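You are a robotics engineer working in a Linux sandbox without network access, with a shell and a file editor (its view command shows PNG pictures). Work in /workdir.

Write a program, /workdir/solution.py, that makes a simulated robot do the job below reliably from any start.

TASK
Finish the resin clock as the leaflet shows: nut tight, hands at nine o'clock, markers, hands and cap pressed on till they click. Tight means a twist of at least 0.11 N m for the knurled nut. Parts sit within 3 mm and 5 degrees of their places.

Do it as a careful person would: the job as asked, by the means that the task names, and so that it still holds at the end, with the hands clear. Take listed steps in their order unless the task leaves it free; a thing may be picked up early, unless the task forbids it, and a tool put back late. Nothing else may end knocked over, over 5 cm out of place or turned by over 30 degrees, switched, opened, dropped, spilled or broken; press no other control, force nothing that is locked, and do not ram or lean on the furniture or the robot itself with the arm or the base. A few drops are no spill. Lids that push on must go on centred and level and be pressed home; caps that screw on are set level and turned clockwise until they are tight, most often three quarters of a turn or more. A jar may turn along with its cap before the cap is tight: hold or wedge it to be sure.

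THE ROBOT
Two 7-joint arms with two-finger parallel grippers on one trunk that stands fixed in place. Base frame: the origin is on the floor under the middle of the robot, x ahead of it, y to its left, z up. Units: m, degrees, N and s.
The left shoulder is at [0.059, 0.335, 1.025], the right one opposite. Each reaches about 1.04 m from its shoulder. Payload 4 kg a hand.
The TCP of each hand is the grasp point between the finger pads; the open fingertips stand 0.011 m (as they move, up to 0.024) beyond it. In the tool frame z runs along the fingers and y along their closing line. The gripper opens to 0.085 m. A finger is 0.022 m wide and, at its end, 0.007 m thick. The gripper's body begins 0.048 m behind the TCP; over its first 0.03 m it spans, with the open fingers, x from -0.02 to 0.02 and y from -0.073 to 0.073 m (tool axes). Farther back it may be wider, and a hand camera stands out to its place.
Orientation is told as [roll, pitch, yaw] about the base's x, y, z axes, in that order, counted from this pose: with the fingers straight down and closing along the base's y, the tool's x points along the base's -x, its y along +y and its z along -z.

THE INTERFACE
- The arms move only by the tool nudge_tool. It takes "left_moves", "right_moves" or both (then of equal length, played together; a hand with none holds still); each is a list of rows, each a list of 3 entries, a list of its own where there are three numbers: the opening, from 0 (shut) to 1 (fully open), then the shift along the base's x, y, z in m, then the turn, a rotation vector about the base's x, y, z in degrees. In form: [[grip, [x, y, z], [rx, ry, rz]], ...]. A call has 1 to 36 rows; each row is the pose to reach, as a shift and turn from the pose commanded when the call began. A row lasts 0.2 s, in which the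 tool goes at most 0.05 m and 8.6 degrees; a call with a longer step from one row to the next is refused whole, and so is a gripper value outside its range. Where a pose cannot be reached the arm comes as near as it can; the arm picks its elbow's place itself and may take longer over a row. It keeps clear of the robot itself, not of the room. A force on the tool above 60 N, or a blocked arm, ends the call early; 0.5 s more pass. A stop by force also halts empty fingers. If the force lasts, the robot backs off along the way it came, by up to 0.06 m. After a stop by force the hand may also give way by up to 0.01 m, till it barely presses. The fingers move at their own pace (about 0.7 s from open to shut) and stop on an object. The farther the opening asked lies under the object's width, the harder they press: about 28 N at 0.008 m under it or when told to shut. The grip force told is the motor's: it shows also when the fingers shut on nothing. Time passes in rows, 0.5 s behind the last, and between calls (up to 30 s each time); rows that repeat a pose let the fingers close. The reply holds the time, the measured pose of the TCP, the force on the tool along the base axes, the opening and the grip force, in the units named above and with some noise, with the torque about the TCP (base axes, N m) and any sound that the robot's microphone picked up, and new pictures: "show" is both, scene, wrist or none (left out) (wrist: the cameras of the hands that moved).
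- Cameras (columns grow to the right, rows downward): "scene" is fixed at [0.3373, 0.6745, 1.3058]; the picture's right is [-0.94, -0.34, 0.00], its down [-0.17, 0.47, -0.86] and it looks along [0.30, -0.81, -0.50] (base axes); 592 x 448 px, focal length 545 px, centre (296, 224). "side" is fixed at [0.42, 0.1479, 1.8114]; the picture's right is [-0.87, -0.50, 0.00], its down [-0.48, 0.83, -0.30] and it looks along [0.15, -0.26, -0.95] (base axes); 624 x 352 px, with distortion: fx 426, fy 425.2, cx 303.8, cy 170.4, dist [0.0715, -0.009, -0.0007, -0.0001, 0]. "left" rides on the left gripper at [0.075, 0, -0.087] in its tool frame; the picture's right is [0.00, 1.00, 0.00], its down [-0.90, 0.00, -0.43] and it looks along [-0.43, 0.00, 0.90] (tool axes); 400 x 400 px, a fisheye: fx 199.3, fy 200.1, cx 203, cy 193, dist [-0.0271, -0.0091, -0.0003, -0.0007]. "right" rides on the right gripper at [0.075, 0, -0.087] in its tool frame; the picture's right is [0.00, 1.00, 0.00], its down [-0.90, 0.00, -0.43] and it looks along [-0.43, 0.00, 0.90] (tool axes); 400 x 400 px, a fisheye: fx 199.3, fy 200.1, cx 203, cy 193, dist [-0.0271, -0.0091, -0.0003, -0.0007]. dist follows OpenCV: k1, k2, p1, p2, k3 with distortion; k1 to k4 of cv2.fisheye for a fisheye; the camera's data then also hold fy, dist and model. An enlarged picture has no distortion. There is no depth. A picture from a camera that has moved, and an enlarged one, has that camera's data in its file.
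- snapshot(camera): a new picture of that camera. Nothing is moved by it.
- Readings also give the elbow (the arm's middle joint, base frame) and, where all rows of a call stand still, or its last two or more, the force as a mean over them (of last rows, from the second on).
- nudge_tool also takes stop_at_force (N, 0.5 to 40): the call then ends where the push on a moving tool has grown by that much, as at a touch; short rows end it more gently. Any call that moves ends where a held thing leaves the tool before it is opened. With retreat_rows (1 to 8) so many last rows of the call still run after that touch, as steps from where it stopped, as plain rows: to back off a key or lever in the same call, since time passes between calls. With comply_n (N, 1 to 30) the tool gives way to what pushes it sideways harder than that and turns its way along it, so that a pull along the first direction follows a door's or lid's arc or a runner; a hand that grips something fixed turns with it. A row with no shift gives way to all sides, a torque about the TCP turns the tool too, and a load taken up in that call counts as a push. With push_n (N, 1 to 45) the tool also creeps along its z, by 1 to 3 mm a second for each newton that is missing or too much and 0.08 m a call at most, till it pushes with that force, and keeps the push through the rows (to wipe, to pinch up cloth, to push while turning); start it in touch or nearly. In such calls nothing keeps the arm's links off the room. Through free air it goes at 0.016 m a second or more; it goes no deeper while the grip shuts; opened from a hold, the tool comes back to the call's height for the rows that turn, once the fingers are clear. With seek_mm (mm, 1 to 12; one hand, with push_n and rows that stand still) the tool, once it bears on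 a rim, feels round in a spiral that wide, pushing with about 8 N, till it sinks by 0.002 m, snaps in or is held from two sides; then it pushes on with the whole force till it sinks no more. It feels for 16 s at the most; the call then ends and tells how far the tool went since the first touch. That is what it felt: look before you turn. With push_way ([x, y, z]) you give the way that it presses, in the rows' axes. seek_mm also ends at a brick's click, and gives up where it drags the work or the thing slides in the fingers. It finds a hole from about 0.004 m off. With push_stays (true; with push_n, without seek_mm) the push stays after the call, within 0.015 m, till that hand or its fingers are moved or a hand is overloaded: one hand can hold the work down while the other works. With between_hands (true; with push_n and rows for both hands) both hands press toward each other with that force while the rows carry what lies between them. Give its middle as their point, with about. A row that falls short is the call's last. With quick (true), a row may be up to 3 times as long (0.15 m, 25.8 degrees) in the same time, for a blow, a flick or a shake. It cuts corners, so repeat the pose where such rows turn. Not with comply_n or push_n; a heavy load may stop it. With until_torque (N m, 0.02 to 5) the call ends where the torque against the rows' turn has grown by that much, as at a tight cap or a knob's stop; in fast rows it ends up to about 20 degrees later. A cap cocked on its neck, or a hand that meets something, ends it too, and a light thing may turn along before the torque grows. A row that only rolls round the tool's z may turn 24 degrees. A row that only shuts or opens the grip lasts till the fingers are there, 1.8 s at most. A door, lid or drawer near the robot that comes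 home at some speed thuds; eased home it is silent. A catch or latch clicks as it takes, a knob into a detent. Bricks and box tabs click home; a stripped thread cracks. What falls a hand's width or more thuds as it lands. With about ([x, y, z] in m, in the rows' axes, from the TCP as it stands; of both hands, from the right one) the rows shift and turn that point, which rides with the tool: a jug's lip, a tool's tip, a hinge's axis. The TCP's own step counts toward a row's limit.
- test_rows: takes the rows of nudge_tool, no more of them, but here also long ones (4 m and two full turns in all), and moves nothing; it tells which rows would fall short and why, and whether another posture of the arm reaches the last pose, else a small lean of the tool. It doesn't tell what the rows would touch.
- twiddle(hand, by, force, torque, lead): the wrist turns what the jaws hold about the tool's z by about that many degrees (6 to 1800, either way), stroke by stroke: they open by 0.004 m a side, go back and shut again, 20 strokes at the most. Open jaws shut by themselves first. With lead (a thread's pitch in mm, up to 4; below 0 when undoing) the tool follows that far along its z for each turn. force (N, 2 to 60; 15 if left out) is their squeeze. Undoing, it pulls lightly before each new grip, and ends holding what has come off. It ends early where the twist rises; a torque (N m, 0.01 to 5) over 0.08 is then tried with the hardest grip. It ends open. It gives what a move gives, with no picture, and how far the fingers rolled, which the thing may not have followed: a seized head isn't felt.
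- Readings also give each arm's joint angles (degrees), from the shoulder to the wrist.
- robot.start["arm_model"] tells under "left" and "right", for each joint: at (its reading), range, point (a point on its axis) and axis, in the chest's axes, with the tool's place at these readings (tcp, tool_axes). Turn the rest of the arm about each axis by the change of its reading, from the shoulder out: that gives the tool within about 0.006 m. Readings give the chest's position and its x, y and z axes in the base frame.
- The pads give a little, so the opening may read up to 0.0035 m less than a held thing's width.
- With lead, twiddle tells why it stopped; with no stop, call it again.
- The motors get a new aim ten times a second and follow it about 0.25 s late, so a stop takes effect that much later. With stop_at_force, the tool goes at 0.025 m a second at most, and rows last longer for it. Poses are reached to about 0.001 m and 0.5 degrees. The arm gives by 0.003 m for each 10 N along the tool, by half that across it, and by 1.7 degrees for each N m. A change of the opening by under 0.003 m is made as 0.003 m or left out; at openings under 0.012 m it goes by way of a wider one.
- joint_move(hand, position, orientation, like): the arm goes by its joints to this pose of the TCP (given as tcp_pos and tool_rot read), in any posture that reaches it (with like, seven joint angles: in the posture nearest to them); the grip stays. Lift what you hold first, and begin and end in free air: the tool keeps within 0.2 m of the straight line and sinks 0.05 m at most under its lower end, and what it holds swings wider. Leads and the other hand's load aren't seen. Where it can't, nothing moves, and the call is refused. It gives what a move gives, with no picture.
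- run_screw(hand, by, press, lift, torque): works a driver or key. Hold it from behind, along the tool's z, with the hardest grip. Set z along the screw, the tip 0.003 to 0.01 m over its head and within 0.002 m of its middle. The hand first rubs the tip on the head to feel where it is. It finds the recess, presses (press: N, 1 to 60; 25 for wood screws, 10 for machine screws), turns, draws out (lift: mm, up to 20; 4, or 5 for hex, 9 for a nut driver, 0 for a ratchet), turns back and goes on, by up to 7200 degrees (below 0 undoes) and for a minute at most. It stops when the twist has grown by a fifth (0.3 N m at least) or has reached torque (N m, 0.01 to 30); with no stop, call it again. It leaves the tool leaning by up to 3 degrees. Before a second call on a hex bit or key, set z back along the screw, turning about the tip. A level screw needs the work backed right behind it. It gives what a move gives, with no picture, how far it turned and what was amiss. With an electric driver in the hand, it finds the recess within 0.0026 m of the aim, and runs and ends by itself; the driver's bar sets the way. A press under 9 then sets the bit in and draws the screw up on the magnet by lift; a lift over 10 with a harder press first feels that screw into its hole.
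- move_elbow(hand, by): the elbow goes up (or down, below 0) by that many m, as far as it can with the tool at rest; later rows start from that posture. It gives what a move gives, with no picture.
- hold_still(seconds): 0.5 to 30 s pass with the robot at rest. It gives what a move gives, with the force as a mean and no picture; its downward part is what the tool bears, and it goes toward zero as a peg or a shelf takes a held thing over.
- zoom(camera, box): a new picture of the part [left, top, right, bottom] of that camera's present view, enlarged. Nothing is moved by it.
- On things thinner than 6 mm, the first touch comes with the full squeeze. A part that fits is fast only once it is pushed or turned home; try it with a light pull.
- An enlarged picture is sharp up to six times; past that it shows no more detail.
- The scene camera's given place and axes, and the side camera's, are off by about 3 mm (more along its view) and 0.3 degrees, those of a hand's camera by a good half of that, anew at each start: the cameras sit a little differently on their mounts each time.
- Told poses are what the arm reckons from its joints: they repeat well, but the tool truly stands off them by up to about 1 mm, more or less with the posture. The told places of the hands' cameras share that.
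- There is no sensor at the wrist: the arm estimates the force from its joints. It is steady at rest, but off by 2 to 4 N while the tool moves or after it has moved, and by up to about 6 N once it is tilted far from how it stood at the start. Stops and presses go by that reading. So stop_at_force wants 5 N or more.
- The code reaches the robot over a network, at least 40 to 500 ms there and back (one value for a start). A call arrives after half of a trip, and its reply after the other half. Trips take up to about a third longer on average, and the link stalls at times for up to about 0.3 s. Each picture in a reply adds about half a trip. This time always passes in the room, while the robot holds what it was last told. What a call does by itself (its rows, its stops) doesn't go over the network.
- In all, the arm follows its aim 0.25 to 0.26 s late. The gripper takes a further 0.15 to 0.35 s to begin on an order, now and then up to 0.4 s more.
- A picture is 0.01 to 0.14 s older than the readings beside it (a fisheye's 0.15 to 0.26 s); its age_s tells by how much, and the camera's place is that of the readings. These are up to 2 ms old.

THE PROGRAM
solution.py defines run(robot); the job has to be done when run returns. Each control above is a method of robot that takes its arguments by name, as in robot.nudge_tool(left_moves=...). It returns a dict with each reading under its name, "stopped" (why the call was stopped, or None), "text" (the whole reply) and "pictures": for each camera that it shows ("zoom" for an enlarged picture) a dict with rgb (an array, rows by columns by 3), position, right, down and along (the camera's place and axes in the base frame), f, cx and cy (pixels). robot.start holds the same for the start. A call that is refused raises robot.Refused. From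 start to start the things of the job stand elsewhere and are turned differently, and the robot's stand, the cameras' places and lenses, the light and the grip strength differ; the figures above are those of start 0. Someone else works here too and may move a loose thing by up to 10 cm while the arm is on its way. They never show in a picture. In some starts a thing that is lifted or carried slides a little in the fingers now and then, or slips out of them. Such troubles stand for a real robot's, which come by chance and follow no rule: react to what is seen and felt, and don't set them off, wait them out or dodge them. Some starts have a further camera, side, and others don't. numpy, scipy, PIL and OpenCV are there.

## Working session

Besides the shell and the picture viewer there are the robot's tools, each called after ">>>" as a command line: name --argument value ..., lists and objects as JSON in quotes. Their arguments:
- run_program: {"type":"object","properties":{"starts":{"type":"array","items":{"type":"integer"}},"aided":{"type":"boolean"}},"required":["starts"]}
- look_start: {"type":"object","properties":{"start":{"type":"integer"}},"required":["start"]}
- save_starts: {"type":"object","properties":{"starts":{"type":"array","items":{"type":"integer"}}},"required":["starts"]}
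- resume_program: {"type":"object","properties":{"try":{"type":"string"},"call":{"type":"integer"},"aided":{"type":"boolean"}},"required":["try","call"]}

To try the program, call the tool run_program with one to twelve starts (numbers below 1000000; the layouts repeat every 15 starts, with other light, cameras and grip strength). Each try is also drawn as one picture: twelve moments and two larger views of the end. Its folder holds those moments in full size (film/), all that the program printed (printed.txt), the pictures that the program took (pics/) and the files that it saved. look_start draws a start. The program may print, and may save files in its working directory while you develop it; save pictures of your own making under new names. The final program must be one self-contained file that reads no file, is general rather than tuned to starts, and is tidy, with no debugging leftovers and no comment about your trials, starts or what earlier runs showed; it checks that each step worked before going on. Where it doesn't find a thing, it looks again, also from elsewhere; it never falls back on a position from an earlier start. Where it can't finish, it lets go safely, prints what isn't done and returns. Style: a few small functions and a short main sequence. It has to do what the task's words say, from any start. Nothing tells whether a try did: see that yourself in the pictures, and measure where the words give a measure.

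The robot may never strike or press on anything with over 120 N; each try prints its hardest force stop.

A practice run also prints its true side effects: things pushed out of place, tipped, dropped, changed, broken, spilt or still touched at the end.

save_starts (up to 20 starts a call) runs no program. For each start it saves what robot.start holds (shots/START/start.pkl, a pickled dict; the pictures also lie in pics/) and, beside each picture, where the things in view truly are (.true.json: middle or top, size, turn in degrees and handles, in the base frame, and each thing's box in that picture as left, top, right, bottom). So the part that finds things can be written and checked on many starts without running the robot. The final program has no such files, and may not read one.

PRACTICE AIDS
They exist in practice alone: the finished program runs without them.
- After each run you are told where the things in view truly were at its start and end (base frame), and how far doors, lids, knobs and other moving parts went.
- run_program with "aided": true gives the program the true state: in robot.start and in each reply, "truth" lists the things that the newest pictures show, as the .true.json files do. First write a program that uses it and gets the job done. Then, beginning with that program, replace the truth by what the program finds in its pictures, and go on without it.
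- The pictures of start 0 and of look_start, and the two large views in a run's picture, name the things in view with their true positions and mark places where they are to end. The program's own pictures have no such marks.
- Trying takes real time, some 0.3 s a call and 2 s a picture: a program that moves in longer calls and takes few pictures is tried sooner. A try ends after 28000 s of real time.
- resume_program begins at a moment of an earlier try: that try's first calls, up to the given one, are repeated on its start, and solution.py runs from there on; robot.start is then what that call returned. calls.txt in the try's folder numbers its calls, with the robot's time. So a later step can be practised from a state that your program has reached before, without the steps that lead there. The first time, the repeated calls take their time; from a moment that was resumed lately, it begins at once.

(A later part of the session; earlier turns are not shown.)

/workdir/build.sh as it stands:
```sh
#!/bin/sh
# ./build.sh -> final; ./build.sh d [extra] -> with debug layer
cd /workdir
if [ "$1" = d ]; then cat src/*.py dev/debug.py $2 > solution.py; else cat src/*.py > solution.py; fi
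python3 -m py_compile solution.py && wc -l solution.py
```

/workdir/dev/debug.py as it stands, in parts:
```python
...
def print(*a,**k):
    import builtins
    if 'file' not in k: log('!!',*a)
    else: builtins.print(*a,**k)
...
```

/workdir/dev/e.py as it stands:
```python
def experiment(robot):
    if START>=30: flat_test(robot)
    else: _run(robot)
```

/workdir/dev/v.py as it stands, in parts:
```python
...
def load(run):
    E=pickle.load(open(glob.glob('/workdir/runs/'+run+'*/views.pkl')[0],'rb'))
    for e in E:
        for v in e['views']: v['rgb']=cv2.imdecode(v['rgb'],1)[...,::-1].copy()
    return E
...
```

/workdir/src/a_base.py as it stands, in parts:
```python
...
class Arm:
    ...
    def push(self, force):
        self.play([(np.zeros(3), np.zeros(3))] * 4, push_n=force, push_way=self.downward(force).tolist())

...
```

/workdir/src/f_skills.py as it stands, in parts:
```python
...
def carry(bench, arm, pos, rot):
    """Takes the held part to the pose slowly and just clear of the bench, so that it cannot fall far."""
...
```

```bash
cd /workdir; for s in 28; do sed -n '/== step washer/,$p' runs/028_start$s/log.txt | cut -c1-160 | head -30; done; for s in 31 32 35; do echo "### $s"; sed -n '/== step/,$p' runs/028_start$s/log.txt | grep -v "None truth:none\|take_stock\|stock done\|seat \[\|relocate" | cut -c1-150 | sed 's/trying again//'; done
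```

```text
928/1792 == step washer 1
929/1793 pick left washer [784.7 150.7 759.6]U m0.69 twist 0 lean 21 open 35 
932/1798   relocate washer [784.8 150.2 759.5]U m0.80 shift [ 0.1 -0.4 -0.1] turn 0.0 truth: err[-0.2  0.2 -0.5] tilt0
935/1804   take left off [ 0.2 -0.0 -0.2] w24.0 F [-1.1  1.1  1.8]
937/1807     ~ nudge_tool stopped in row 5 (left hand): the held thing left the tool; the commanded pose is now the measured one
937/1807 !! washer: stopped in row 5 (left hand): the held thing left the tool; the commanded pose is now the measured one; trying again
939/1810 take_stock 0.09 missing ['washer']
945/1818 identify [764.8  91.7] None truth:brass washer err[1.8 5.7 1.8] tilt23 BAD
950/1828 identify [732.5 -45.4] None truth:brass marker err[  2.5 -23.4   5.8] tilt0 BAD
954/1834 identify [749.3 -10.9] None truth:brass marker err[19.3 11.1  5.8] tilt0 BAD
958/1840 identify [732.5 -45.4] None truth:brass marker err[  2.5 -23.4   5.8] tilt0 BAD
962/1846 identify [791.1 -64.9] None truth:none
962/1846 stock done; missing ['washer']
962/1846 take_stock 0.11 missing ['washer']
969/1860 identify [767.0  83.3] None truth:brass washer err[ 4.0 -2.7  1.8] tilt23 BAD
973/1865 identify [762.0  87.3] None truth:brass washer err[-1.0  1.3  1.8] tilt23 BAD
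979/1875 identify [761.3  79.3] None truth:brass washer err[-1.7 -6.7  1.8] tilt23 BAD
984/1886 identify [ 809.7 -131.1] None truth:none
988/1892 identify [ 810.6 -132.1] None truth:none
992/1897 identify [ 808.7 -121.8] None truth:none
996/1904 identify [732.4 -47.4] None truth:none
1000/1909 identify [732.4 -48.3] None truth:none
1004/1915 identify [749.2 -13.0] None truth:brass marker err[19.2  9.0  5.8] tilt0 BAD
1015/1934 identify [703.6 265.3] None truth:none
1022/1948 identify [ 731.9 -214.8] None truth:brass marker err[ 1.9 23.2  5.8] tilt0 BAD
1026/1954 identify [ 732.8 -214.8] None truth:brass marker err[ 2.8 23.2  5.8] tilt0 BAD
1030/1960 identify [ 773.7 -133.0] None truth:none
1034/1966 identify [ 711.4 -208.3] None truth:none
1041/1978 identify [647.6 260.9] None truth:none
1052/1997 stock done; missing ['washer']
### 31
158/301 == step centre disc 1
158/301 pick left centre disc [784.7  80.5 760.0]U m0.82 twist 0 lean 21 open 52 
165/320   take left off [ 0.2 -0.4  0.2] w40.0 F [ 0.8 -2.2  2.1]
168/326 !! INJECTED drop of centre disc row 0 at [724.7 -94.2 818.8]
170/330 !! centre disc: injected drop; 
178/344 identify [ 721.1 -104.9] centre disc [724.4 -93.7 774.7]U m0.82 truth: err[-0.6  0.3  1.2] tilt0
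178/344 pick right centre disc [724.4 -93.7 774.7]U m0.82 twist 40 lean 15 open 52 
184/358   take right off [ 0.6 -0.0  0.2] w41.5 F [-1.0  0.9 -0.4]
193/375   mate tries 1 at [0.9 0.8 0.6] lean 14
200/386   press 0 excess 0.4 
200/386 == step washer 1
201/388 pick left washer [784.6 150.3 759.7]U m0.72 twist 0 lean 21 open 35 
208/404   take left off [ 0.1 -0.5 -0.6] w24.0 F [ 0.0 -2.2  3.5]
210/409 !! INJECTED drop of washer row 9 at [725.4 -94.2 823.5]
212/412 !! washer: injected drop; 
220/427 identify [735.7 -27.0] washer [742.4 -23.8 774.7]U m0.64 truth: err[-0.6  0.2  0.7] tilt0
220/427 pick right washer [742.4 -23.8 774.7]U m0.64 twist 0 lean 15 open 35 
226/440   take right off [ 1.4 -0.3 -2.6] w0.0 F [-1.0  0.2 -0.4]
226/440 !! washer: the fingers hold 0 mm instead of 25; 
233/454 identify [695.2  75.3] white marker [694.8  75.3 764.1]U m0.89 truth: err[-0.2  0.3  0.7] tilt0
240/471 identify [735.1 -21.1] washer [742.0 -22.2 774.4]U m0.67 truth: err[-1.0  0.8  0.4] tilt0
240/471 pick right washer [742.0 -22.2 774.4]U m0.67 twist -30 lean 15 open 35 
246/485   take right off [ 0.9 -1.2 -3.0] w0.0 F [ 0.2 -0.5  1.8]
246/485 !! washer: the fingers hold 0 mm instead of 25; 
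253/499 identify [694.8  75.3] white marker [694.9  75.3 764.1]U m0.89 truth: err[-0.1  0.3  0.8] tilt0
260/516 identify [736.0 -20.2] washer [743.1 -20.2 774.4]U m0.67 truth: err[-0.9  0.8  0.4] tilt0
260/516 pick right washer [743.1 -20.2 774.4]U m0.67 twist 30 lean 15 open 35 
266/529   take right off [ 1.7 -0.5 -2.6] w0.0 F [0.7 0.2 2.1]
266/529 !! washer: the fingers hold 0 mm instead of 25; 
273/544 identify [694.9  75.3] white marker [695.0  75.4 764.3]U m0.88 truth: err[-0.0  0.4  1.0] tilt0
280/560 identify [734.7 -20.5] washer [741.2 -18.6 774.5]U m0.66 truth: err[-0.8  0.4  0.5] tilt0
280/560 pick right washer [741.2 -18.6 774.5]U m0.66 twist -60 lean 15 open 35 
286/575   take right off [ 0.8 -1.4 -2.9] w0.0 F [-0.4  2.0  1.5]
286/575 !! washer: the fingers hold 0 mm instead of 25; 
293/588 identify [695.0  75.4] white marker [695.3  75.5 764.1]U m0.88 truth: err[0.3 0.5 0.7] tilt0
300/606 identify [734.1 -20.2] washer [740.8 -20.1 774.2]U m0.66 truth: err[-0.2  0.9  0.2] tilt0
300/606 pick right washer [740.8 -20.1 774.2]U m0.66 twist 60 lean 15 open 35 
306/621     ~ nudge_tool stopped in row 1 (right hand): the held thing left the tool; the commanded pose is now the measured one
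306/621   take right off [-0.7  0.3 -1.5] w0.0 F [-0.7 -0.2 -0.1]
306/621 !! washer: the fingers hold 0 mm instead of 25; 
313/635 identify [695.3  75.5] white marker [695.0  75.4 764.2]U m0.88 truth: err[0.0 0.4 0.8] tilt0
320/651 identify [719.1 -20.2] washer [717.0 -13.8 774.5]U m0.65 truth: err[-1.0  0.2  0.5] tilt0
320/651 pick right washer [717.0 -13.8 774.5]U m0.65 twist 0 lean 15 open 35 
326/665   take right off [ 1.3 -0.7 -2.7] w0.0 F [-1.0  0.8  2.0]
326/665 !! washer: the fingers hold 0 mm instead of 25; 
333/678 identify [654.3  53.9] white marker [652.1  48.9 759.1]L65/-1 m0.72 truth: err[-0.2  0.4  0.0] tilt92
337/687 identify [695.0  75.4] white marker [695.1  75.3 764.3]U m0.89 truth: err[0.1 0.3 0.9] tilt0
344/705 identify [719.7 -19.7] washer [718.2 -13.8 774.8]U m0.66 truth: err[-0.8  0.2  0.8] tilt0
344/705 pick right washer [718.2 -13.8 774.8]U m0.66 twist -30 lean 15 open 35 
350/719   take right off [ 1.1 -0.8 -2.8] w0.0 F [ 0.6 -2.3  3.4]
350/719 !! washer: the fingers hold 0 mm instead of 25; 
350/719 !! UNFINISHED the washer could not be fitted
352/722 == step nut 1
352/722 pick left nut [764.8 212.3 752.3]U m0.72 twist 0 lean 21 open 30 
359/738   take left off [ 0.2 -0.2  0.2] w20.8 F [ 1.4 -2.0  0.1]
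361/742 !! INJECTED drop of nut row 1 at [744.5 116.2 782.0]
363/745 !! nut: injected drop; 
369/753 identify [720.3 112.5] white marker [718.4 107.4 758.9]L69/-0 m0.72 truth: err[ 0.0  0.9 -0.1] tilt92
373/761 identify [750.9 161.6] white marker [745.5 162.5 758.9]L-9/-1 m0.73 truth: err[ 0.1  0.2 -0.2] tilt92
377/769 identify [654.4  53.9] white marker [652.0  49.1 759.0]L65/-1 m0.73 truth: err[-0.3  0.6  0.0] tilt92
381/778 identify [695.1  75.4] white marker [694.9  75.5 764.0]U m0.89 truth: err[-0.1  0.5  0.7] tilt0
388/794 identify [719.1  -1.8] None truth:brass washer err[-0.9 11.2  6.7] tilt0 BAD
395/812 identify [756.4 187.5] nut [759.9 185.9 751.3]U m0.68 truth: err[-0.1  0.8 -0.7] tilt0
395/812 pick left nut [759.9 185.9 751.3]U m0.68 twist 75 lean 21 open 30 
401/827   take left off [ 0.0 -0.6  0.2] w20.0 F [-0.8 -2.7  2.4]
403/833 !! INJECTED drop of nut row 10 at [702.3 -80.2 808.7]
405/836 !! nut: injected drop; 
421/866 identify [715.9 -18.5] brass marker [716.4  -7.8 775.0]U m0.66 truth:knurled nut err[-1.6 -0.8 -3.0] tilt0 BAD
437/902 identify [ 809.1 -131.7] white marker [ 811.0 -129.4  781.2]U m0.50 truth:none
565/1154 !! UNFINISHED no nut was found
565/1154 == step hour hand 1
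565/1154 pick right hour hand [ 704.3 -350.4  761.2]U m0.68 yaw-90.6 twist -90 lean 24 open 28 
571/1168   take right off [-0.1  0.2 -0.6] w18.0 F [-0.3  0.8 -2.7]
573/1174 !! INJECTED drop of hour hand row 12 at [ 687.2 -263.0  811.8]
575/1177 !! hour hand: injected drop; 
582/1186 identify [ 692.8 -283.3] hour hand [ 684.4 -279.3  753.4]U m0.72 yaw-22.8 truth: err[0.1 0.9 2.0] tilt0
582/1186 pick right hour hand [ 684.4 -279.3  753.4]U m0.72 yaw-22.8 twist -120 lean 27 open 28 
588/1203   take right off [ 0.2 -0.6 -1.2] w17.3 F [-1.1  2.6  0.0]
590/1207 !! INJECTED drop of hour hand row 1 at [ 683.2 -255.1  791.5]
592/1210 !! hour hand: injected drop; 
599/1222 identify [ 677.7 -269.3] hour hand [ 681.4 -270.8  753.0]U m0.76 yaw-15.0 truth: err[0.1 1.3 1.5] tilt0
599/1222 pick right hour hand [ 681.4 -270.8  753.0]U m0.76 yaw-15.0 twist -110 lean 27 open 28 
605/1239   take right off [-0.1 -0.3 -1.6] w17.3 F [-0.8  0.2  0.6]
611/1253   gauge [-0.0 -0.0 -1.2]
620/1267   mate tries 1 at [ 0.4 -0.2 21.9] lean 28
621/1269     ~ nudge_tool heard: snap
629/1285   press 26 excess 0.5 clicked
632/1289 == step minute hand 1
632/1289 pick right minute hand [ 769.2 -350.7  761.2]U m0.74 yaw-90.2 twist -90 lean 15 open 28 
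638/1303   take right off [-0.4  0.4 -0.1] w18.0 F [ 0.9 -0.3 -0.6]
640/1309 !! INJECTED drop of minute hand row 8 at [ 705.3 -217.7  803.4]
642/1312 !! minute hand: injected drop; 
649/1321 identify [ 728.0 -267.6] minute hand [ 725.6 -264.9  774.7]U m0.50 yaw-48.9 truth:none
649/1321 pick right minute hand [ 725.6 -264.9  774.7]U m0.50 yaw-48.9 twist -55 lean 15 open 28 
655/1334   take right off [ 1.9 -1.3 -4.4] w0.0 F [-1.3 -0.6  2.4]
655/1334 !! minute hand: the fingers hold 0 mm instead of 18; 
664/1349 identify [ 725.8 -266.4] minute hand [ 725.2 -267.0  774.0]U m0.51 yaw-50.6 truth:none
664/1349 pick right minute hand [ 725.2 -267.0  774.0]U m0.51 yaw-50.6 twist -55 lean 15 open 28 
667/1356 !! minute hand: the minute hand has moved; 
674/1367 identify [ 770.2 -312.0] minute hand [ 770.3 -311.3  753.6]U m0.73 yaw-42.2 truth:none
674/1367 pick right minute hand [ 770.3 -311.3  753.6]U m0.73 yaw-42.2 twist -56 lean 45 open 28 
680/1381   take right off [-0.3  0.2 -0.4] w17.3 F [-1.7  0.1 -1.0]
682/1386 !! INJECTED drop of minute hand row 6 at [ 692.5 -187.0  808.1]
684/1389 !! minute hand: injected drop; 
691/1399 identify [ 722.4 -237.8] minute hand [ 723.2 -237.9  775.4]U m0.78 yaw-27.5 truth:none
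691/1399 pick right minute hand [ 723.2 -237.9  775.4]U m0.78 yaw-27.5 twist -35 lean 15 open 28 
697/1411   take right off [0.3 0.1 0.3] w18.0 F [-0.5 -1.6 -0.1]
703/1422   gauge [-0.0 -0.0 -1.7]
711/1434   mate tries 1 at [ 0.3  0.3 23.9] lean 16
712/1436     ~ nudge_tool heard: snap
720/1451   press 26 excess 0.3 clicked
723/1455 == step cap 1
723/1455 pick right cap [ 848.3 -307.5  753.6]U m0.81 twist 0 lean 15 open 24 
729/1466   take right off [ 0.6 -0.6 -1.3] w14.0 F [-1.3 -0.3 -0.2]
735/1479   gauge [-0.0 -0.0 -1.7]
736/1480 !! INJECTED drop of cap row 0 at [ 685.3 -174.1  806.2]
738/1483 !! cap: injected drop; 
745/1492 identify [ 683.5 -174.8] cap [ 683.9 -174.5  775.1]U m0.77 truth:none
745/1492 pick right cap [ 683.9 -174.5  775.1]U m0.77 twist 0 lean 15 open 24 
751/1505   take right off [ 0.1  0.3 -0.0] w13.5 F [ 0.2 -2.4 -0.9]
757/1515   gauge [-0.0 -0.0 -1.6]
764/1525     ~ nudge_tool heard: snap
765/1526   mate tries 1 at [-0.3 -0.1 30.5] lean 15
774/1543   press 26 excess 0.2 clicked
775/1547 real 1259 s, cpu 196, rss 317
### 32
158/254 == step centre disc 1
158/254 pick left centre disc [785.0  80.2 760.0]U m0.75 twist 0 lean 21 open 52 
165/270   take left off [-0.0 -0.2 -0.7] w39.9 F [-1.3  1.1  0.0]
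174/284   mate tries 1 at [-0.2 -0.4  2.4] lean 20
181/295   press 0 excess 0.2 
181/295 == step washer 1
182/296 pick left washer [784.7 150.1 758.6]U m0.71 twist 0 lean 21 open 35 
188/306   take left off [ 0.1  0.4 -0.8] w24.1 F [-1.8 -0.1  0.6]
190/310 !! INJECTED drop of washer row 3 at [751.4  18.4 802.6]
192/312 !! washer: injected drop; 
197/317 identify [694.6  75.0] white marker [694.6  74.8 763.9]U m0.88 truth: err[-0.4 -0.2  0.6] tilt0
203/328 identify [767.1  96.9] None truth:brass washer err[3.1 3.9 2.0] tilt23 BAD
225/369 identify [762.1  91.9] None truth:brass washer err[-1.9 -1.1  2.0] tilt23 BAD
285/475 identify [765.9  88.3] None truth:brass washer err[ 1.9 -4.7  2.0] tilt23 BAD
289/481 identify [762.9  93.3] None truth:brass washer err[-1.1  0.3  2.0] tilt23 BAD
349/580 identify [767.5  96.2] None truth:brass washer err[3.5 3.2 2.0] tilt23 BAD
381/634 identify [756.5  87.7] None truth:brass washer err[-7.5 -5.3  2.0] tilt23 BAD
409/685 identify [766.0  89.0] None truth:brass washer err[ 2.0 -4.0  2.0] tilt23 BAD
413/692 identify [763.0  94.0] None truth:brass washer err[-1.0  1.0  2.0] tilt23 BAD
418/701     ~ nudge_tool left hand out of reach, approached as far as the arm can: row 6 (row 6: joint 4 at its end (1 is at the shoulder); short by 0
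419/703     ~ nudge_tool left hand out of reach, approached as far as the arm can: row 1 (row 1: joint 4 at its end (1 is at the shoulder); short by 0
434/729 identify [756.0  99.5] None truth:brass washer err[-8.0  6.5  2.0] tilt23 BAD
553/925 !! UNFINISHED no washer was found
553/925 == step nut 1
553/925 pick left nut [744.7 192.9 751.7]U m0.73 twist 0 lean 21 open 30 
560/940   take left off [ 0.1  0.6 -0.4] w20.3 F [-2.2  1.2  1.1]
562/946 !! INJECTED drop of nut row 16 at [ 683.2 -175.2  803.4]
564/949 !! nut: injected drop; 
572/961 identify [ 694.5 -120.3] nut [ 690.9 -123.0  773.8]U m0.75 truth: err[-0.1  0.0 -0.2] tilt0
572/961 pick right nut [ 690.9 -123.0  773.8]U m0.75 twist -20 lean 15 open 30 
578/973   take right off [-0.2  0.3 -0.7] w20.6 F [-1.6 -0.6  3.7]
584/982   gauge [ 0.0 -0.0 -0.0]
587/986 !! INJECTED drop of nut row 0 at [ 698.5 -111.6  818.1]
589/989 !! nut: injected drop; 
598/1006 identify [ 693.7 -110.1] nut [ 698.0 -111.7  774.4]U m0.72 truth: err[0.0 0.3 0.4] tilt0
598/1006 pick right nut [ 698.0 -111.7  774.4]U m0.72 twist -50 lean 15 open 30 
604/1019   take right off [ 0.6  0.3 -0.4] w20.6 F [-1.4 -0.8  3.2]
610/1029   gauge [-0.0 -0.0 -0.5]
619/1041   mate tries 1 at [ 0.6 -0.1 13.1] lean 16
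626/1111     ~ twiddle fingers rolled: 890.0 | strokes: 6
629/1180     ~ twiddle fingers rolled: 890.0 | strokes: 6
632/1249     ~ twiddle fingers rolled: 880.0 | strokes: 6
634/1282     ~ twiddle fingers rolled: 225.0 | strokes: 4 | stopped: the twist at the wrist rose to the torque asked for
636/1294     ~ twiddle fingers rolled: 2.0 | strokes: 2 | stopped: the twist at the wrist rose to the torque asked for
638/1306     ~ twiddle fingers rolled: 0.0 | strokes: 2 | stopped: the twist at the wrist rose to the torque asked for
644/1316   press 0 excess -2.0 
644/1316 !! UNFINISHED the nut is not tight
645/1317 == step hour hand 1
645/1317 pick right hour hand [ 704.7 -351.6  760.8]U m0.69 yaw-90.2 twist -90 lean 24 open 28 
651/1329   take right off [-0.3  0.4 -0.2] w17.8 F [-0.2 -0.3  2.2]
653/1334 !! INJECTED drop of hour hand row 8 at [ 690.1 -284.1  809.3]
655/1336 !! hour hand: injected drop; 
660/1342 identify [ 769.6 -351.6] minute hand [ 769.6 -351.1  761.0]U m0.75 yaw-90.0 truth:none
666/1350 identify [ 688.5 -301.9] hour hand [ 689.0 -300.7  757.4]U m0.59 yaw-46.7 truth: err[-0.7  0.2  1.4] tilt9
666/1350 pick right hour hand [ 689.0 -300.7  757.4]U m0.59 yaw-46.7 twist -50 lean 24 open 28 
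672/1362   take right off [-0.0  0.6 -0.5] w0.0 F [-0.6 -0.4  3.6]
672/1362 !! hour hand: the fingers hold 0 mm instead of 18; 
678/1370 identify [ 769.6 -351.1] minute hand [ 769.9 -351.2  761.2]U m0.75 yaw-90.1 truth:none
684/1378 identify [ 692.7 -299.2] hour hand [ 694.7 -299.9  753.1]U m0.73 yaw-32.2 truth: err[-0.3  0.1  1.7] tilt0
684/1378 pick right hour hand [ 694.7 -299.9  753.1]U m0.73 yaw-32.2 twist -35 lean 24 open 28 
690/1389   take right off [ 0.6  0.5 -0.1] w17.8 F [-0.1 -0.6  1.6]
692/1394 !! INJECTED drop of hour hand row 7 at [ 685.7 -242.1  798.1]
694/1396 !! hour hand: injected drop; 
701/1404 identify [ 678.7 -272.2] hour hand [ 688.0 -272.5  753.3]U m0.56 yaw-9.5 truth: err[0.2 0.8 1.9] tilt176
701/1404 pick right hour hand [ 688.0 -272.5  753.3]U m0.56 yaw-9.5 twist -105 lean 27 open 28 
707/1417   take right off [  0.1  -0.9 -26.4] w27.6 F [-0.7 -0.3  1.5]
707/1417 !! hour hand: the fingers met something on their way to the hour hand; 
714/1428 identify [ 684.0 -274.5] hour hand [ 688.5 -273.9  753.4]U m0.56 yaw-7.6 truth: err[0.7 0.0 2.1] tilt176
714/1428 pick right hour hand [ 688.5 -273.9  753.4]U m0.56 yaw-7.6 twist -105 lean 27 open 28 
720/1442   take right off [  0.6  -1.0 -26.8] w28.3 F [-0.1  1.6  1.7]
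720/1442 !! hour hand: the fingers met something on their way to the hour hand; 
727/1453 identify [ 683.5 -275.9] hour hand [ 688.4 -276.6  754.0]U m0.55 yaw-5.3 truth: err[-0.2  0.3  2.4] tilt176
727/1453 CRASH Traceback (most recent call last):
  File "solution.py", line 1541, in run
    try: (globals().get('experiment') or _run)(Spy(robot))
         ~~~~~~~~~~~~~~~~~~~~~~~~~~~~~~~~~~~~~^^^^^^^^^^^^
  File "solution.py", line 1596, in experiment
    if START>=30: flat_test(robot)
                  ~~~~~~~~~^^^^^^^
  File "solution.py", line 1590, in flat_test
    try: persevere(b,kind,step)
         ~~~~~~~~~^^^^^^^^^^^^^
  File "solution.py", line 1476, in <lambda>
    f=globals()[name];globals()[name]=lambda *a,**k:h(f,*a,**k)
                                                    ~^^^^^^^^^^
  File "solution.py", line 1523, in _
    log('== step',kind,bench.count(kind)+1);f(bench,kind,step)
                                            ~^^^^^^^^^^^^^^^^^
  File "solution.py", line 1422, in persevere
    return step(bench, kind)
  File "solution.py", line 1370, in press_on
    arm = fetch_for_shaft(bench, kind)
  File "solution.py", line 1317, in fetch_for_shaft
    return fetch(bench, kind, lambda arm: bench.dial, pointing(bench, kind))
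  File "solution.py", line 1128, in fetch
    grasp = best_grasp(bench, arm, part, pin_grasps(part))
  File "solution.py", line 916, in best_grasp
    for grasp in sorted(grasps, key=lambda grasp: -grasp.merit):
                 ~~~~~~^^^^^^^^^^^^^^^^^^^^^^^^^^^^^^^^^^^^^^^^
  File "solution.py", line 955, in pin_grasps
    width = 2 * part.shape.cylinders[1][0] * MM
                ~~~~~~~~~~~~~~~~~~~~^^^
IndexError: list index out of range

727/1453 real 1348 s, cpu 266, rss 317
### 35
162/270 == step centre disc 1
162/270 pick left centre disc [785.2 131.2 760.2]U m0.77 twist 0 lean 15 open 52 
169/287   take left off [ 0.1  0.4 -0.8] w40.4 F [-1.2 -1.3  2.1]
171/290 !! INJECTED drop of centre disc row 1 at [753.6  43.1 802.3]
173/293 !! centre disc: injected drop; 
178/299 identify [695.1 126.0] white marker [695.2 126.0 763.6]U m0.88 truth: err[0.2 1.0 0.3] tilt0
184/311 identify [768.1 108.2] None truth:centre disc err[-9.9 -0.8 -0.3] tilt16 BAD
192/327 identify [781.1 122.2] None truth:centre disc err[ 3.1 13.2 -0.3] tilt16 BAD
218/382 identify [767.9 106.7] None truth:centre disc err[-10.1  -2.3  -0.3] tilt16 BAD
222/389 identify [780.9 122.7] centre disc [778.5 109.7 758.6]U m0.51 truth: err[0.5 0.5 1.1] tilt16
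222/389 pick left centre disc [778.5 109.7 758.6]U m0.51 twist 0 lean 21 open 52 
228/401   take left off [  0.9  -0.1 -22.4] w52.0 F [-0.2 -1.1  2.5]
228/401 !! centre disc: the fingers met something on their way to the centre disc; 
233/407 identify [695.2 176.0] white marker [695.1 176.0 764.1]U m0.89 truth: err[0.1 1.0 0.7] tilt0
237/415 identify [785.2 201.2] washer [785.2 201.2 760.3]U m0.65 truth: err[0.2 1.2 0.3] tilt0
241/422 identify [695.2 126.0] white marker [695.3 126.0 764.5]U m0.89 truth: err[0.3 1.0 1.1] tilt0
247/433 identify [767.5 108.7] None truth:centre disc err[-10.5  -0.3  -0.3] tilt16 BAD
251/440 identify [790.5 106.7] None truth:centre disc err[12.5 -2.3 -0.3] tilt16 BAD
267/474 identify [767.9 105.7] None truth:centre disc err[-10.1  -3.3  -0.3] tilt16 BAD
271/480 identify [776.9 121.7] None truth:centre disc err[-1.1 12.7 -0.3] tilt16 BAD
287/512 identify [776.5 119.7] centre disc [778.5 109.5 758.7]U m0.52 truth: err[0.4 0.4 1.2] tilt16
287/512 pick left centre disc [778.5 109.5 758.7]U m0.52 twist 0 lean 21 open 52 
293/524   take left off [  0.8  -0.2 -22.0] w51.6 F [-2.0 -0.4  2.7]
293/524 !! centre disc: the fingers met something on their way to the centre disc; 
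298/530 identify [695.1 176.0] white marker [695.0 175.9 764.1]U m0.90 truth: err[0.0 0.9 0.8] tilt0
302/538 identify [785.2 201.2] washer [785.1 201.1 759.7]U m0.73 truth: err[ 0.1  1.1 -0.3] tilt0
306/545 identify [695.3 126.0] white marker [695.2 125.9 763.9]U m0.89 truth: err[0.2 0.9 0.5] tilt0
312/555 identify [767.5 108.5] None truth:centre disc err[-10.5  -0.5  -0.3] tilt16 BAD
316/561 identify [791.5 109.5] None truth:centre disc err[13.5  0.5 -0.3] tilt16 BAD
332/595 identify [767.9 105.7] None truth:centre disc err[-10.1  -3.3  -0.3] tilt16 BAD
336/602 identify [782.9 121.7] centre disc [778.2 109.5 758.5]U m0.52 truth: err[0.2 0.3 1.0] tilt16
336/602 pick right centre disc [778.2 109.5 758.5]U m0.52 twist 40 lean 45 open 52 
343/622   take right off [ 0.0  1.0 -0.6] w40.8 F [ 0.2 -1.7  2.8]
345/626 !! INJECTED drop of centre disc row 6 at [716.5 -24.6 816.4]
347/629 !! centre disc: injected drop; 
361/659 identify [749.4  19.0] centre disc [737.6  25.3 773.7]U m0.81 truth: err[0.6 1.3 0.2] tilt0
361/659 pick left centre disc [737.6  25.3 773.7]U m0.81 twist 0 lean 15 open 52 
367/671   take left off [0.2 0.6 0.2] w40.8 F [0.9 0.6 3.8]
376/685   mate tries 1 at [-0.2  0.3 -0.1] lean 15
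383/695   press 0 excess 0.5 
383/695 == step washer 1
384/697 pick left washer [785.1 201.1 759.7]U m0.73 twist 0 lean 15 open 35 
390/707   take left off [0.0 0.1 0.0] w24.0 F [0.2 0.2 4.0]
399/722   mate tries 1 at [-0.0 -0.2  8.9] lean 13
406/733   press 0 excess 0.3 
406/733 == step nut 1
407/734 pick left nut [750.4 391.4 740.2]U m0.77 twist 0 lean 15 open 30 
413/745   take left off [ 0.2 -0.1  0.4] w20.8 F [0.4 0.7 4.1]
415/750 !! INJECTED drop of nut row 8 at [719.9 153.1 789.7]
417/753 !! nut: injected drop; 
423/759 identify [752.9 240.7] white marker [756.9 238.0 758.8]L2/-1 m0.76 truth: err[ 0.5  1.0 -0.2] tilt92
427/765 identify [664.1 238.5] white marker [658.5 238.3 759.3]L1/-1 m0.79 truth: err[0.2 1.4 0.3] tilt92
431/771 identify [695.0 175.9] white marker [695.3 176.1 764.4]U m0.88 truth: err[0.3 1.2 1.0] tilt0
435/778 identify [695.2 126.0] white marker [695.5 126.0 764.1]U m0.88 truth: err[0.5 1.1 0.7] tilt0
441/788 identify [730.6 237.9] nut [734.7 237.9 752.3]U m0.73 truth: err[-0.4  0.9  0.3] tilt0
441/788 pick left nut [734.7 237.9 752.3]U m0.73 twist 0 lean 15 open 30 
447/801   take left off [ 0.2  0.4 -0.6] w20.8 F [ 0.1 -0.6  2.6]
449/804     ~ nudge_tool stopped in row 7 (left hand): the held thing left the tool; the commanded pose is now the measured one
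449/804 !! INJECTED drop of nut row 17 at [717.6 113.3 788.5]
451/807 !! nut: injected drop; 
457/813 identify [695.3 176.2] white marker [695.1 176.0 764.1]U m0.89 truth: err[0.1 1.0 0.8] tilt0
461/821 identify [695.5 126.1] white marker [695.2 126.2 764.2]U m0.89 truth: err[0.2 1.2 0.8] tilt0
467/831 identify [724.4 150.3] nut [723.1 149.3 752.5]U m0.74 truth: err[0.1 1.3 0.5] tilt0
467/831 pick left nut [723.1 149.3 752.5]U m0.74 twist 10 lean 15 open 30 
473/843   take left off [-0.0  0.2 -0.8] w20.4 F [-1.0 -0.6  2.0]
479/855   gauge [-0.0 -0.0 -0.8]
487/866   mate tries 1 at [ 0.7 -0.3 13.0] lean 15
494/941     ~ twiddle fingers rolled: 880.0 | strokes: 6
496/1008     ~ twiddle fingers rolled: 880.0 | strokes: 6
498/1055     ~ twiddle fingers rolled: 405.0 | strokes: 5 | stopped: the twist at the wrist rose to the torque asked for
500/1067     ~ twiddle fingers rolled: 2.0 | strokes: 2 | stopped: the twist at the wrist rose to the torque asked for
502/1080     ~ twiddle fingers rolled: 2.0 | strokes: 2 | stopped: the twist at the wrist rose to the torque asked for
508/1090   press 0 excess 0.1 
508/1090 == step hour hand 1
509/1091 pick right hour hand [ 704.9 -301.2  759.8]U m0.70 yaw-90.4 twist -95 lean 24 open 28 
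515/1104   take right off [ 0.5  0.3 -0.3] w18.0 F [0.7 0.5 0.1]
517/1111 !! INJECTED drop of hour hand row 17 at [ 684.8 -186.1  809.7]
519/1114 !! hour hand: injected drop; 
526/1122 identify [ 684.9 -222.3] hour hand [ 683.2 -220.8  752.8]U m0.53 yaw-10.9 truth:hour hand err[ 0.4  1.1 -4.5] tilt90 BAD
526/1122 pick right hour hand [ 683.2 -220.8  752.8]U m0.53 yaw-10.9 twist -110 lean 27 open 28 
529/1129 !! hour hand: the hour hand has moved; 
534/1139 identify [ 603.8 -276.6] brass marker [ 603.9 -276.3  759.4]U m0.81 truth: err[-0.2  0.7 -0.6] tilt0
540/1148 identify [ 684.2 -221.8] hour hand [ 683.4 -221.0  753.3]U m0.54 yaw-10.8 truth:hour hand err[ 0.7  0.8 -4.1] tilt90 BAD
540/1148 pick right hour hand [ 683.4 -221.0  753.3]U m0.54 yaw-10.8 twist -110 lean 27 open 28 
544/1158 !! hour hand: the hour hand has moved; 
549/1169 identify [ 603.8 -276.3] brass marker [ 603.9 -276.6  759.4]U m0.80 truth: err[-0.1  0.4 -0.6] tilt0
555/1178 identify [ 685.4 -222.0] hour hand [ 683.8 -221.7  760.6]U m0.54 yaw-9.4 truth: err[1.1 0.7 2.8] tilt90
555/1178 pick right hour hand [ 683.8 -221.7  760.6]U m0.54 yaw-9.4 twist -110 lean 24 open 28 
558/1186 !! hour hand: the hour hand has moved; 
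563/1196 identify [ 603.9 -276.6] brass marker [ 604.0 -276.5  759.6]U m0.81 truth: err[ 0.0  0.5 -0.4] tilt0
569/1205 identify [ 684.8 -221.7] hour hand [ 683.8 -221.3  753.0]U m0.53 yaw-10.9 truth:hour hand err[ 1.0  0.5 -4.3] tilt90 BAD
569/1205 pick right hour hand [ 683.8 -221.3  753.0]U m0.53 yaw-10.9 twist -110 lean 27 open 28 
572/1214 !! hour hand: the hour hand has moved; 
577/1224 identify [ 604.0 -276.5] brass marker [ 604.0 -276.5  759.1]U m0.82 truth: err[-0.0  0.5 -0.9] tilt0
583/1233 identify [ 684.8 -222.3] hour hand [ 683.8 -221.2  753.6]U m0.54 yaw-10.5 truth:hour hand err[ 1.1  0.7 -3.8] tilt90 BAD
583/1233 pick right hour hand [ 683.8 -221.2  753.6]U m0.54 yaw-10.5 twist -110 lean 27 open 28 
586/1241 !! hour hand: the hour hand has moved; 
591/1251 identify [ 604.0 -276.5] brass marker [ 603.9 -276.5  759.2]U m0.83 truth: err[-0.1  0.5 -0.8] tilt0
597/1260 identify [ 684.8 -222.2] hour hand [ 683.9 -221.0  753.5]U m0.52 yaw-10.9 truth:hour hand err[ 1.1  0.8 -3.6] tilt90 BAD
597/1260 pick right hour hand [ 683.9 -221.0  753.5]U m0.52 yaw-10.9 twist -110 lean 27 open 28 
601/1270 !! hour hand: the hour hand has moved; 
606/1281 identify [ 603.9 -276.5] brass marker [ 604.0 -276.3  759.6]U m0.82 truth: err[-0.0  0.7 -0.4] tilt0
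612/1290 identify [ 684.9 -222.0] hour hand [ 683.7 -220.8  752.9]U m0.53 yaw-11.0 truth:hour hand err[ 0.8  1.0 -4.2] tilt90 BAD
612/1290 pick right hour hand [ 683.7 -220.8  752.9]U m0.53 yaw-11.0 twist -110 lean 27 open 28 
616/1300 !! hour hand: the hour hand has moved; 
616/1300 !! UNFINISHED the hour hand could not be fitted
617/1302 == step minute hand 1
617/1302 pick right minute hand [ 770.0 -301.0  760.2]U m0.74 yaw-90.3 twist -90 lean 15 open 28 
623/1311   take right off [ 0.6 -0.4 -0.3] w18.0 F [0.0 0.6 0.8]
625/1315 !! INJECTED drop of minute hand row 4 at [ 727.1 -211.7  796.3]
627/1318 !! minute hand: injected drop; 
646/1341 identify [ 684.9 -221.7] None truth:hour hand err[-20.1   4.3  -0.3] tilt90 BAD
660/1357 identify [ 683.2 -222.3] None truth:hour hand err[-21.8   3.7  -0.3] tilt90 BAD
666/1365 identify [ 685.2 -222.6] None truth:hour hand err[-19.8   3.4  -0.3] tilt90 BAD
712/1430 identify [ 684.2 -222.3] None truth:hour hand err[-20.8   3.7  -0.3] tilt90 BAD
722/1442 identify [ 685.2 -222.7] None truth:hour hand err[-19.8   3.3  -0.3] tilt90 BAD
757/1495 !! UNFINISHED no minute hand was found
757/1495 == step cap 1
757/1495 pick right cap [ 845.1 -308.5  752.6]U m0.82 twist 0 lean 15 open 24 
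764/1508   take right off [-0.3 -0.2 -0.9] w14.0 F [ 0.0  0.4 -0.8]
770/1520   gauge [-0.0 -0.0 -1.4]
772/1523 !! INJECTED drop of cap row 2 at [699.3 -63.9 818.2]
774/1526 !! cap: injected drop; 
783/1543 identify [698.7 -71.5] cap [697.3 -71.8 774.3]U m0.75 truth:none
783/1543 pick right cap [697.3 -71.8 774.3]U m0.75 twist -40 lean 21 open 24 
789/1556   take right off [-0.4  0.2 -0.6] w14.0 F [-0.9  0.5  0.6]
790/1558 !! INJECTED drop of cap row 1 at [698.0 -71.2 819.7]
792/1560 !! cap: injected drop; 
801/1578 identify [700.0 -66.8] cap [698.7 -67.0 774.3]U m0.76 truth:none
801/1578 pick right cap [698.7 -67.0 774.3]U m0.76 twist -56 lean 36 open 24 
807/1592   take right off [ 0.1 -0.5  0.5] w13.6 F [-1.4  0.1  0.3]
813/1604   gauge [-0.0 -0.0 -0.3]
821/1613   mate tries 1 at [ 2.0 -1.1 31.7] lean 35
822/1615     ~ nudge_tool heard: snap
830/1629   press 26 excess 0.2 clicked
831/1633 real 1443 s, cpu 221, rss 319
```

```bash
cd /workdir
grep -h "height err" runs/028*/log.txt | sed 's/.*height err//' | tr '\n' ' '; echo; for s in 25 26 28; do grep -h gauge runs/028_start$s/log.txt | awk '{print $NF}' | tr -d ']' | tr '\n' ' '; echo; done
python3 - <<'EOF'
import pickle
for s in (28,35,32):
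    V=pickle.load(open('/workdir/runs/028_start%d/views.pkl'%s,'rb'))
    print(s,[v['n'] for v in V if v['tag']=='id' and v['n'] in (945,184,222,526,701,203,666,646)], )
EOF
sed -n 1,200p dev/v.py; python3 dev/v.py 400 4 028_start28 945 && cp pics/a.png pics/b1.png; python3 dev/v.py 400 4 028_start35 184 526 && cp pics/a.png pics/b2.png
```

```text
 0.1  0.4  -0.1  -0.3  -0.3  0.3 
-0.8 -0.1 0.2 0.9 -0.4 -1.2 -0.1 -0.2 -0.0 -0.7 0.3 -0.1 -0.9 -1.5 -1.4 -0.9 
0.1 0.8 -0.3 1.1 -0.5 -0.3 -0.4 -0.5 -0.3 0.1 -0.0 0.3 0.4 -1.0 -2.2 -0.6 
-0.4 0.7 0.6 0.6 -0.2 -1.3 -0.0 0.6 -0.2 0.5 -0.5 -0.0 
28 [945]
35 [184, 222, 526, 646, 666]
32 [203, 666, 701]
"""python3 dev/v.py RUN size cols n1 n2 ... : draws the kept views (with fitted outlines) of those call numbers -> pics/a.png"""
import sys,pickle,glob,numpy as np,cv2
exec(''.join(open(f).read() for f in sorted(glob.glob('/workdir/src/*.py'))))
def load(run):
    E=pickle.load(open(glob.glob('/workdir/runs/'+run+'*/views.pkl')[0],'rb'))
    for e in E:
        for v in e['views']: v['rgb']=cv2.imdecode(v['rgb'],1)[...,::-1].copy()
    return E
def draw(v,shape=None,pos=None,rot=None,col=(0,255,0),im=None):
    im=v['rgb'].copy() if im is None else im
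    if shape is not None:
        for p in project(v,outline(shape,pos,rot,v['position'])[0]): cv2.circle(im,(int(round(p[0])),int(round(p[1]))),1,col,-1)
    return im
def sheet(ims,sz,cols):
    W=np.zeros((((len(ims)+cols-1)//cols)*sz,min(cols,len(ims))*sz,3),np.uint8)
    for i,(t,im) in enumerate(ims):
        s=sz/max(im.shape[:2]);im=cv2.resize(im,None,fx=s,fy=s,interpolation=cv2.INTER_AREA)[:sz,:sz].copy();cv2.putText(im,t,(3,13),0,0.45,(255,0,255),1)
        W[i//cols*sz:i//cols*sz+im.shape[0],i%cols*sz:i%cols*sz+im.shape[1]]=im
    cv2.imwrite('/workdir/pics/a.png',W[...,::-1])
if __name__=='__main__':
    ims=[];sz,cols=int(sys.argv[1]),int(sys.argv[2])
    for a in sys.argv[3:]:
        if '_' in a: E=load(a);continue
        lo,hi=map(int,(a.split('-')*2)[:2])
        for e in E:
            if lo<=e['n']<=hi:
                for v in e['views']:
                    if e['tag']=='seat': im=draw(v,Shape(*e['shape']),e['pos'],np.eye(3))
                    elif e.get('part'): im=draw(v,SHAPES[e['part'][0]],*e['part'][1:])
                    elif e.get('prior'): im=draw(v,SHAPES[e['prior'][0]],*e['prior'][1:],(255,0,0))
                    else: im=draw(v)
                    ims.append(('%s %d'%(e['tag'],e['n']),im))
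    sheet(ims,sz,cols)
```

```bash
cd /workdir; python3 dev/v.py 330 4 028_start28 945 028_start35 184 526 028_start32 701 028_start31 649 220
```

```text
(no output)
```

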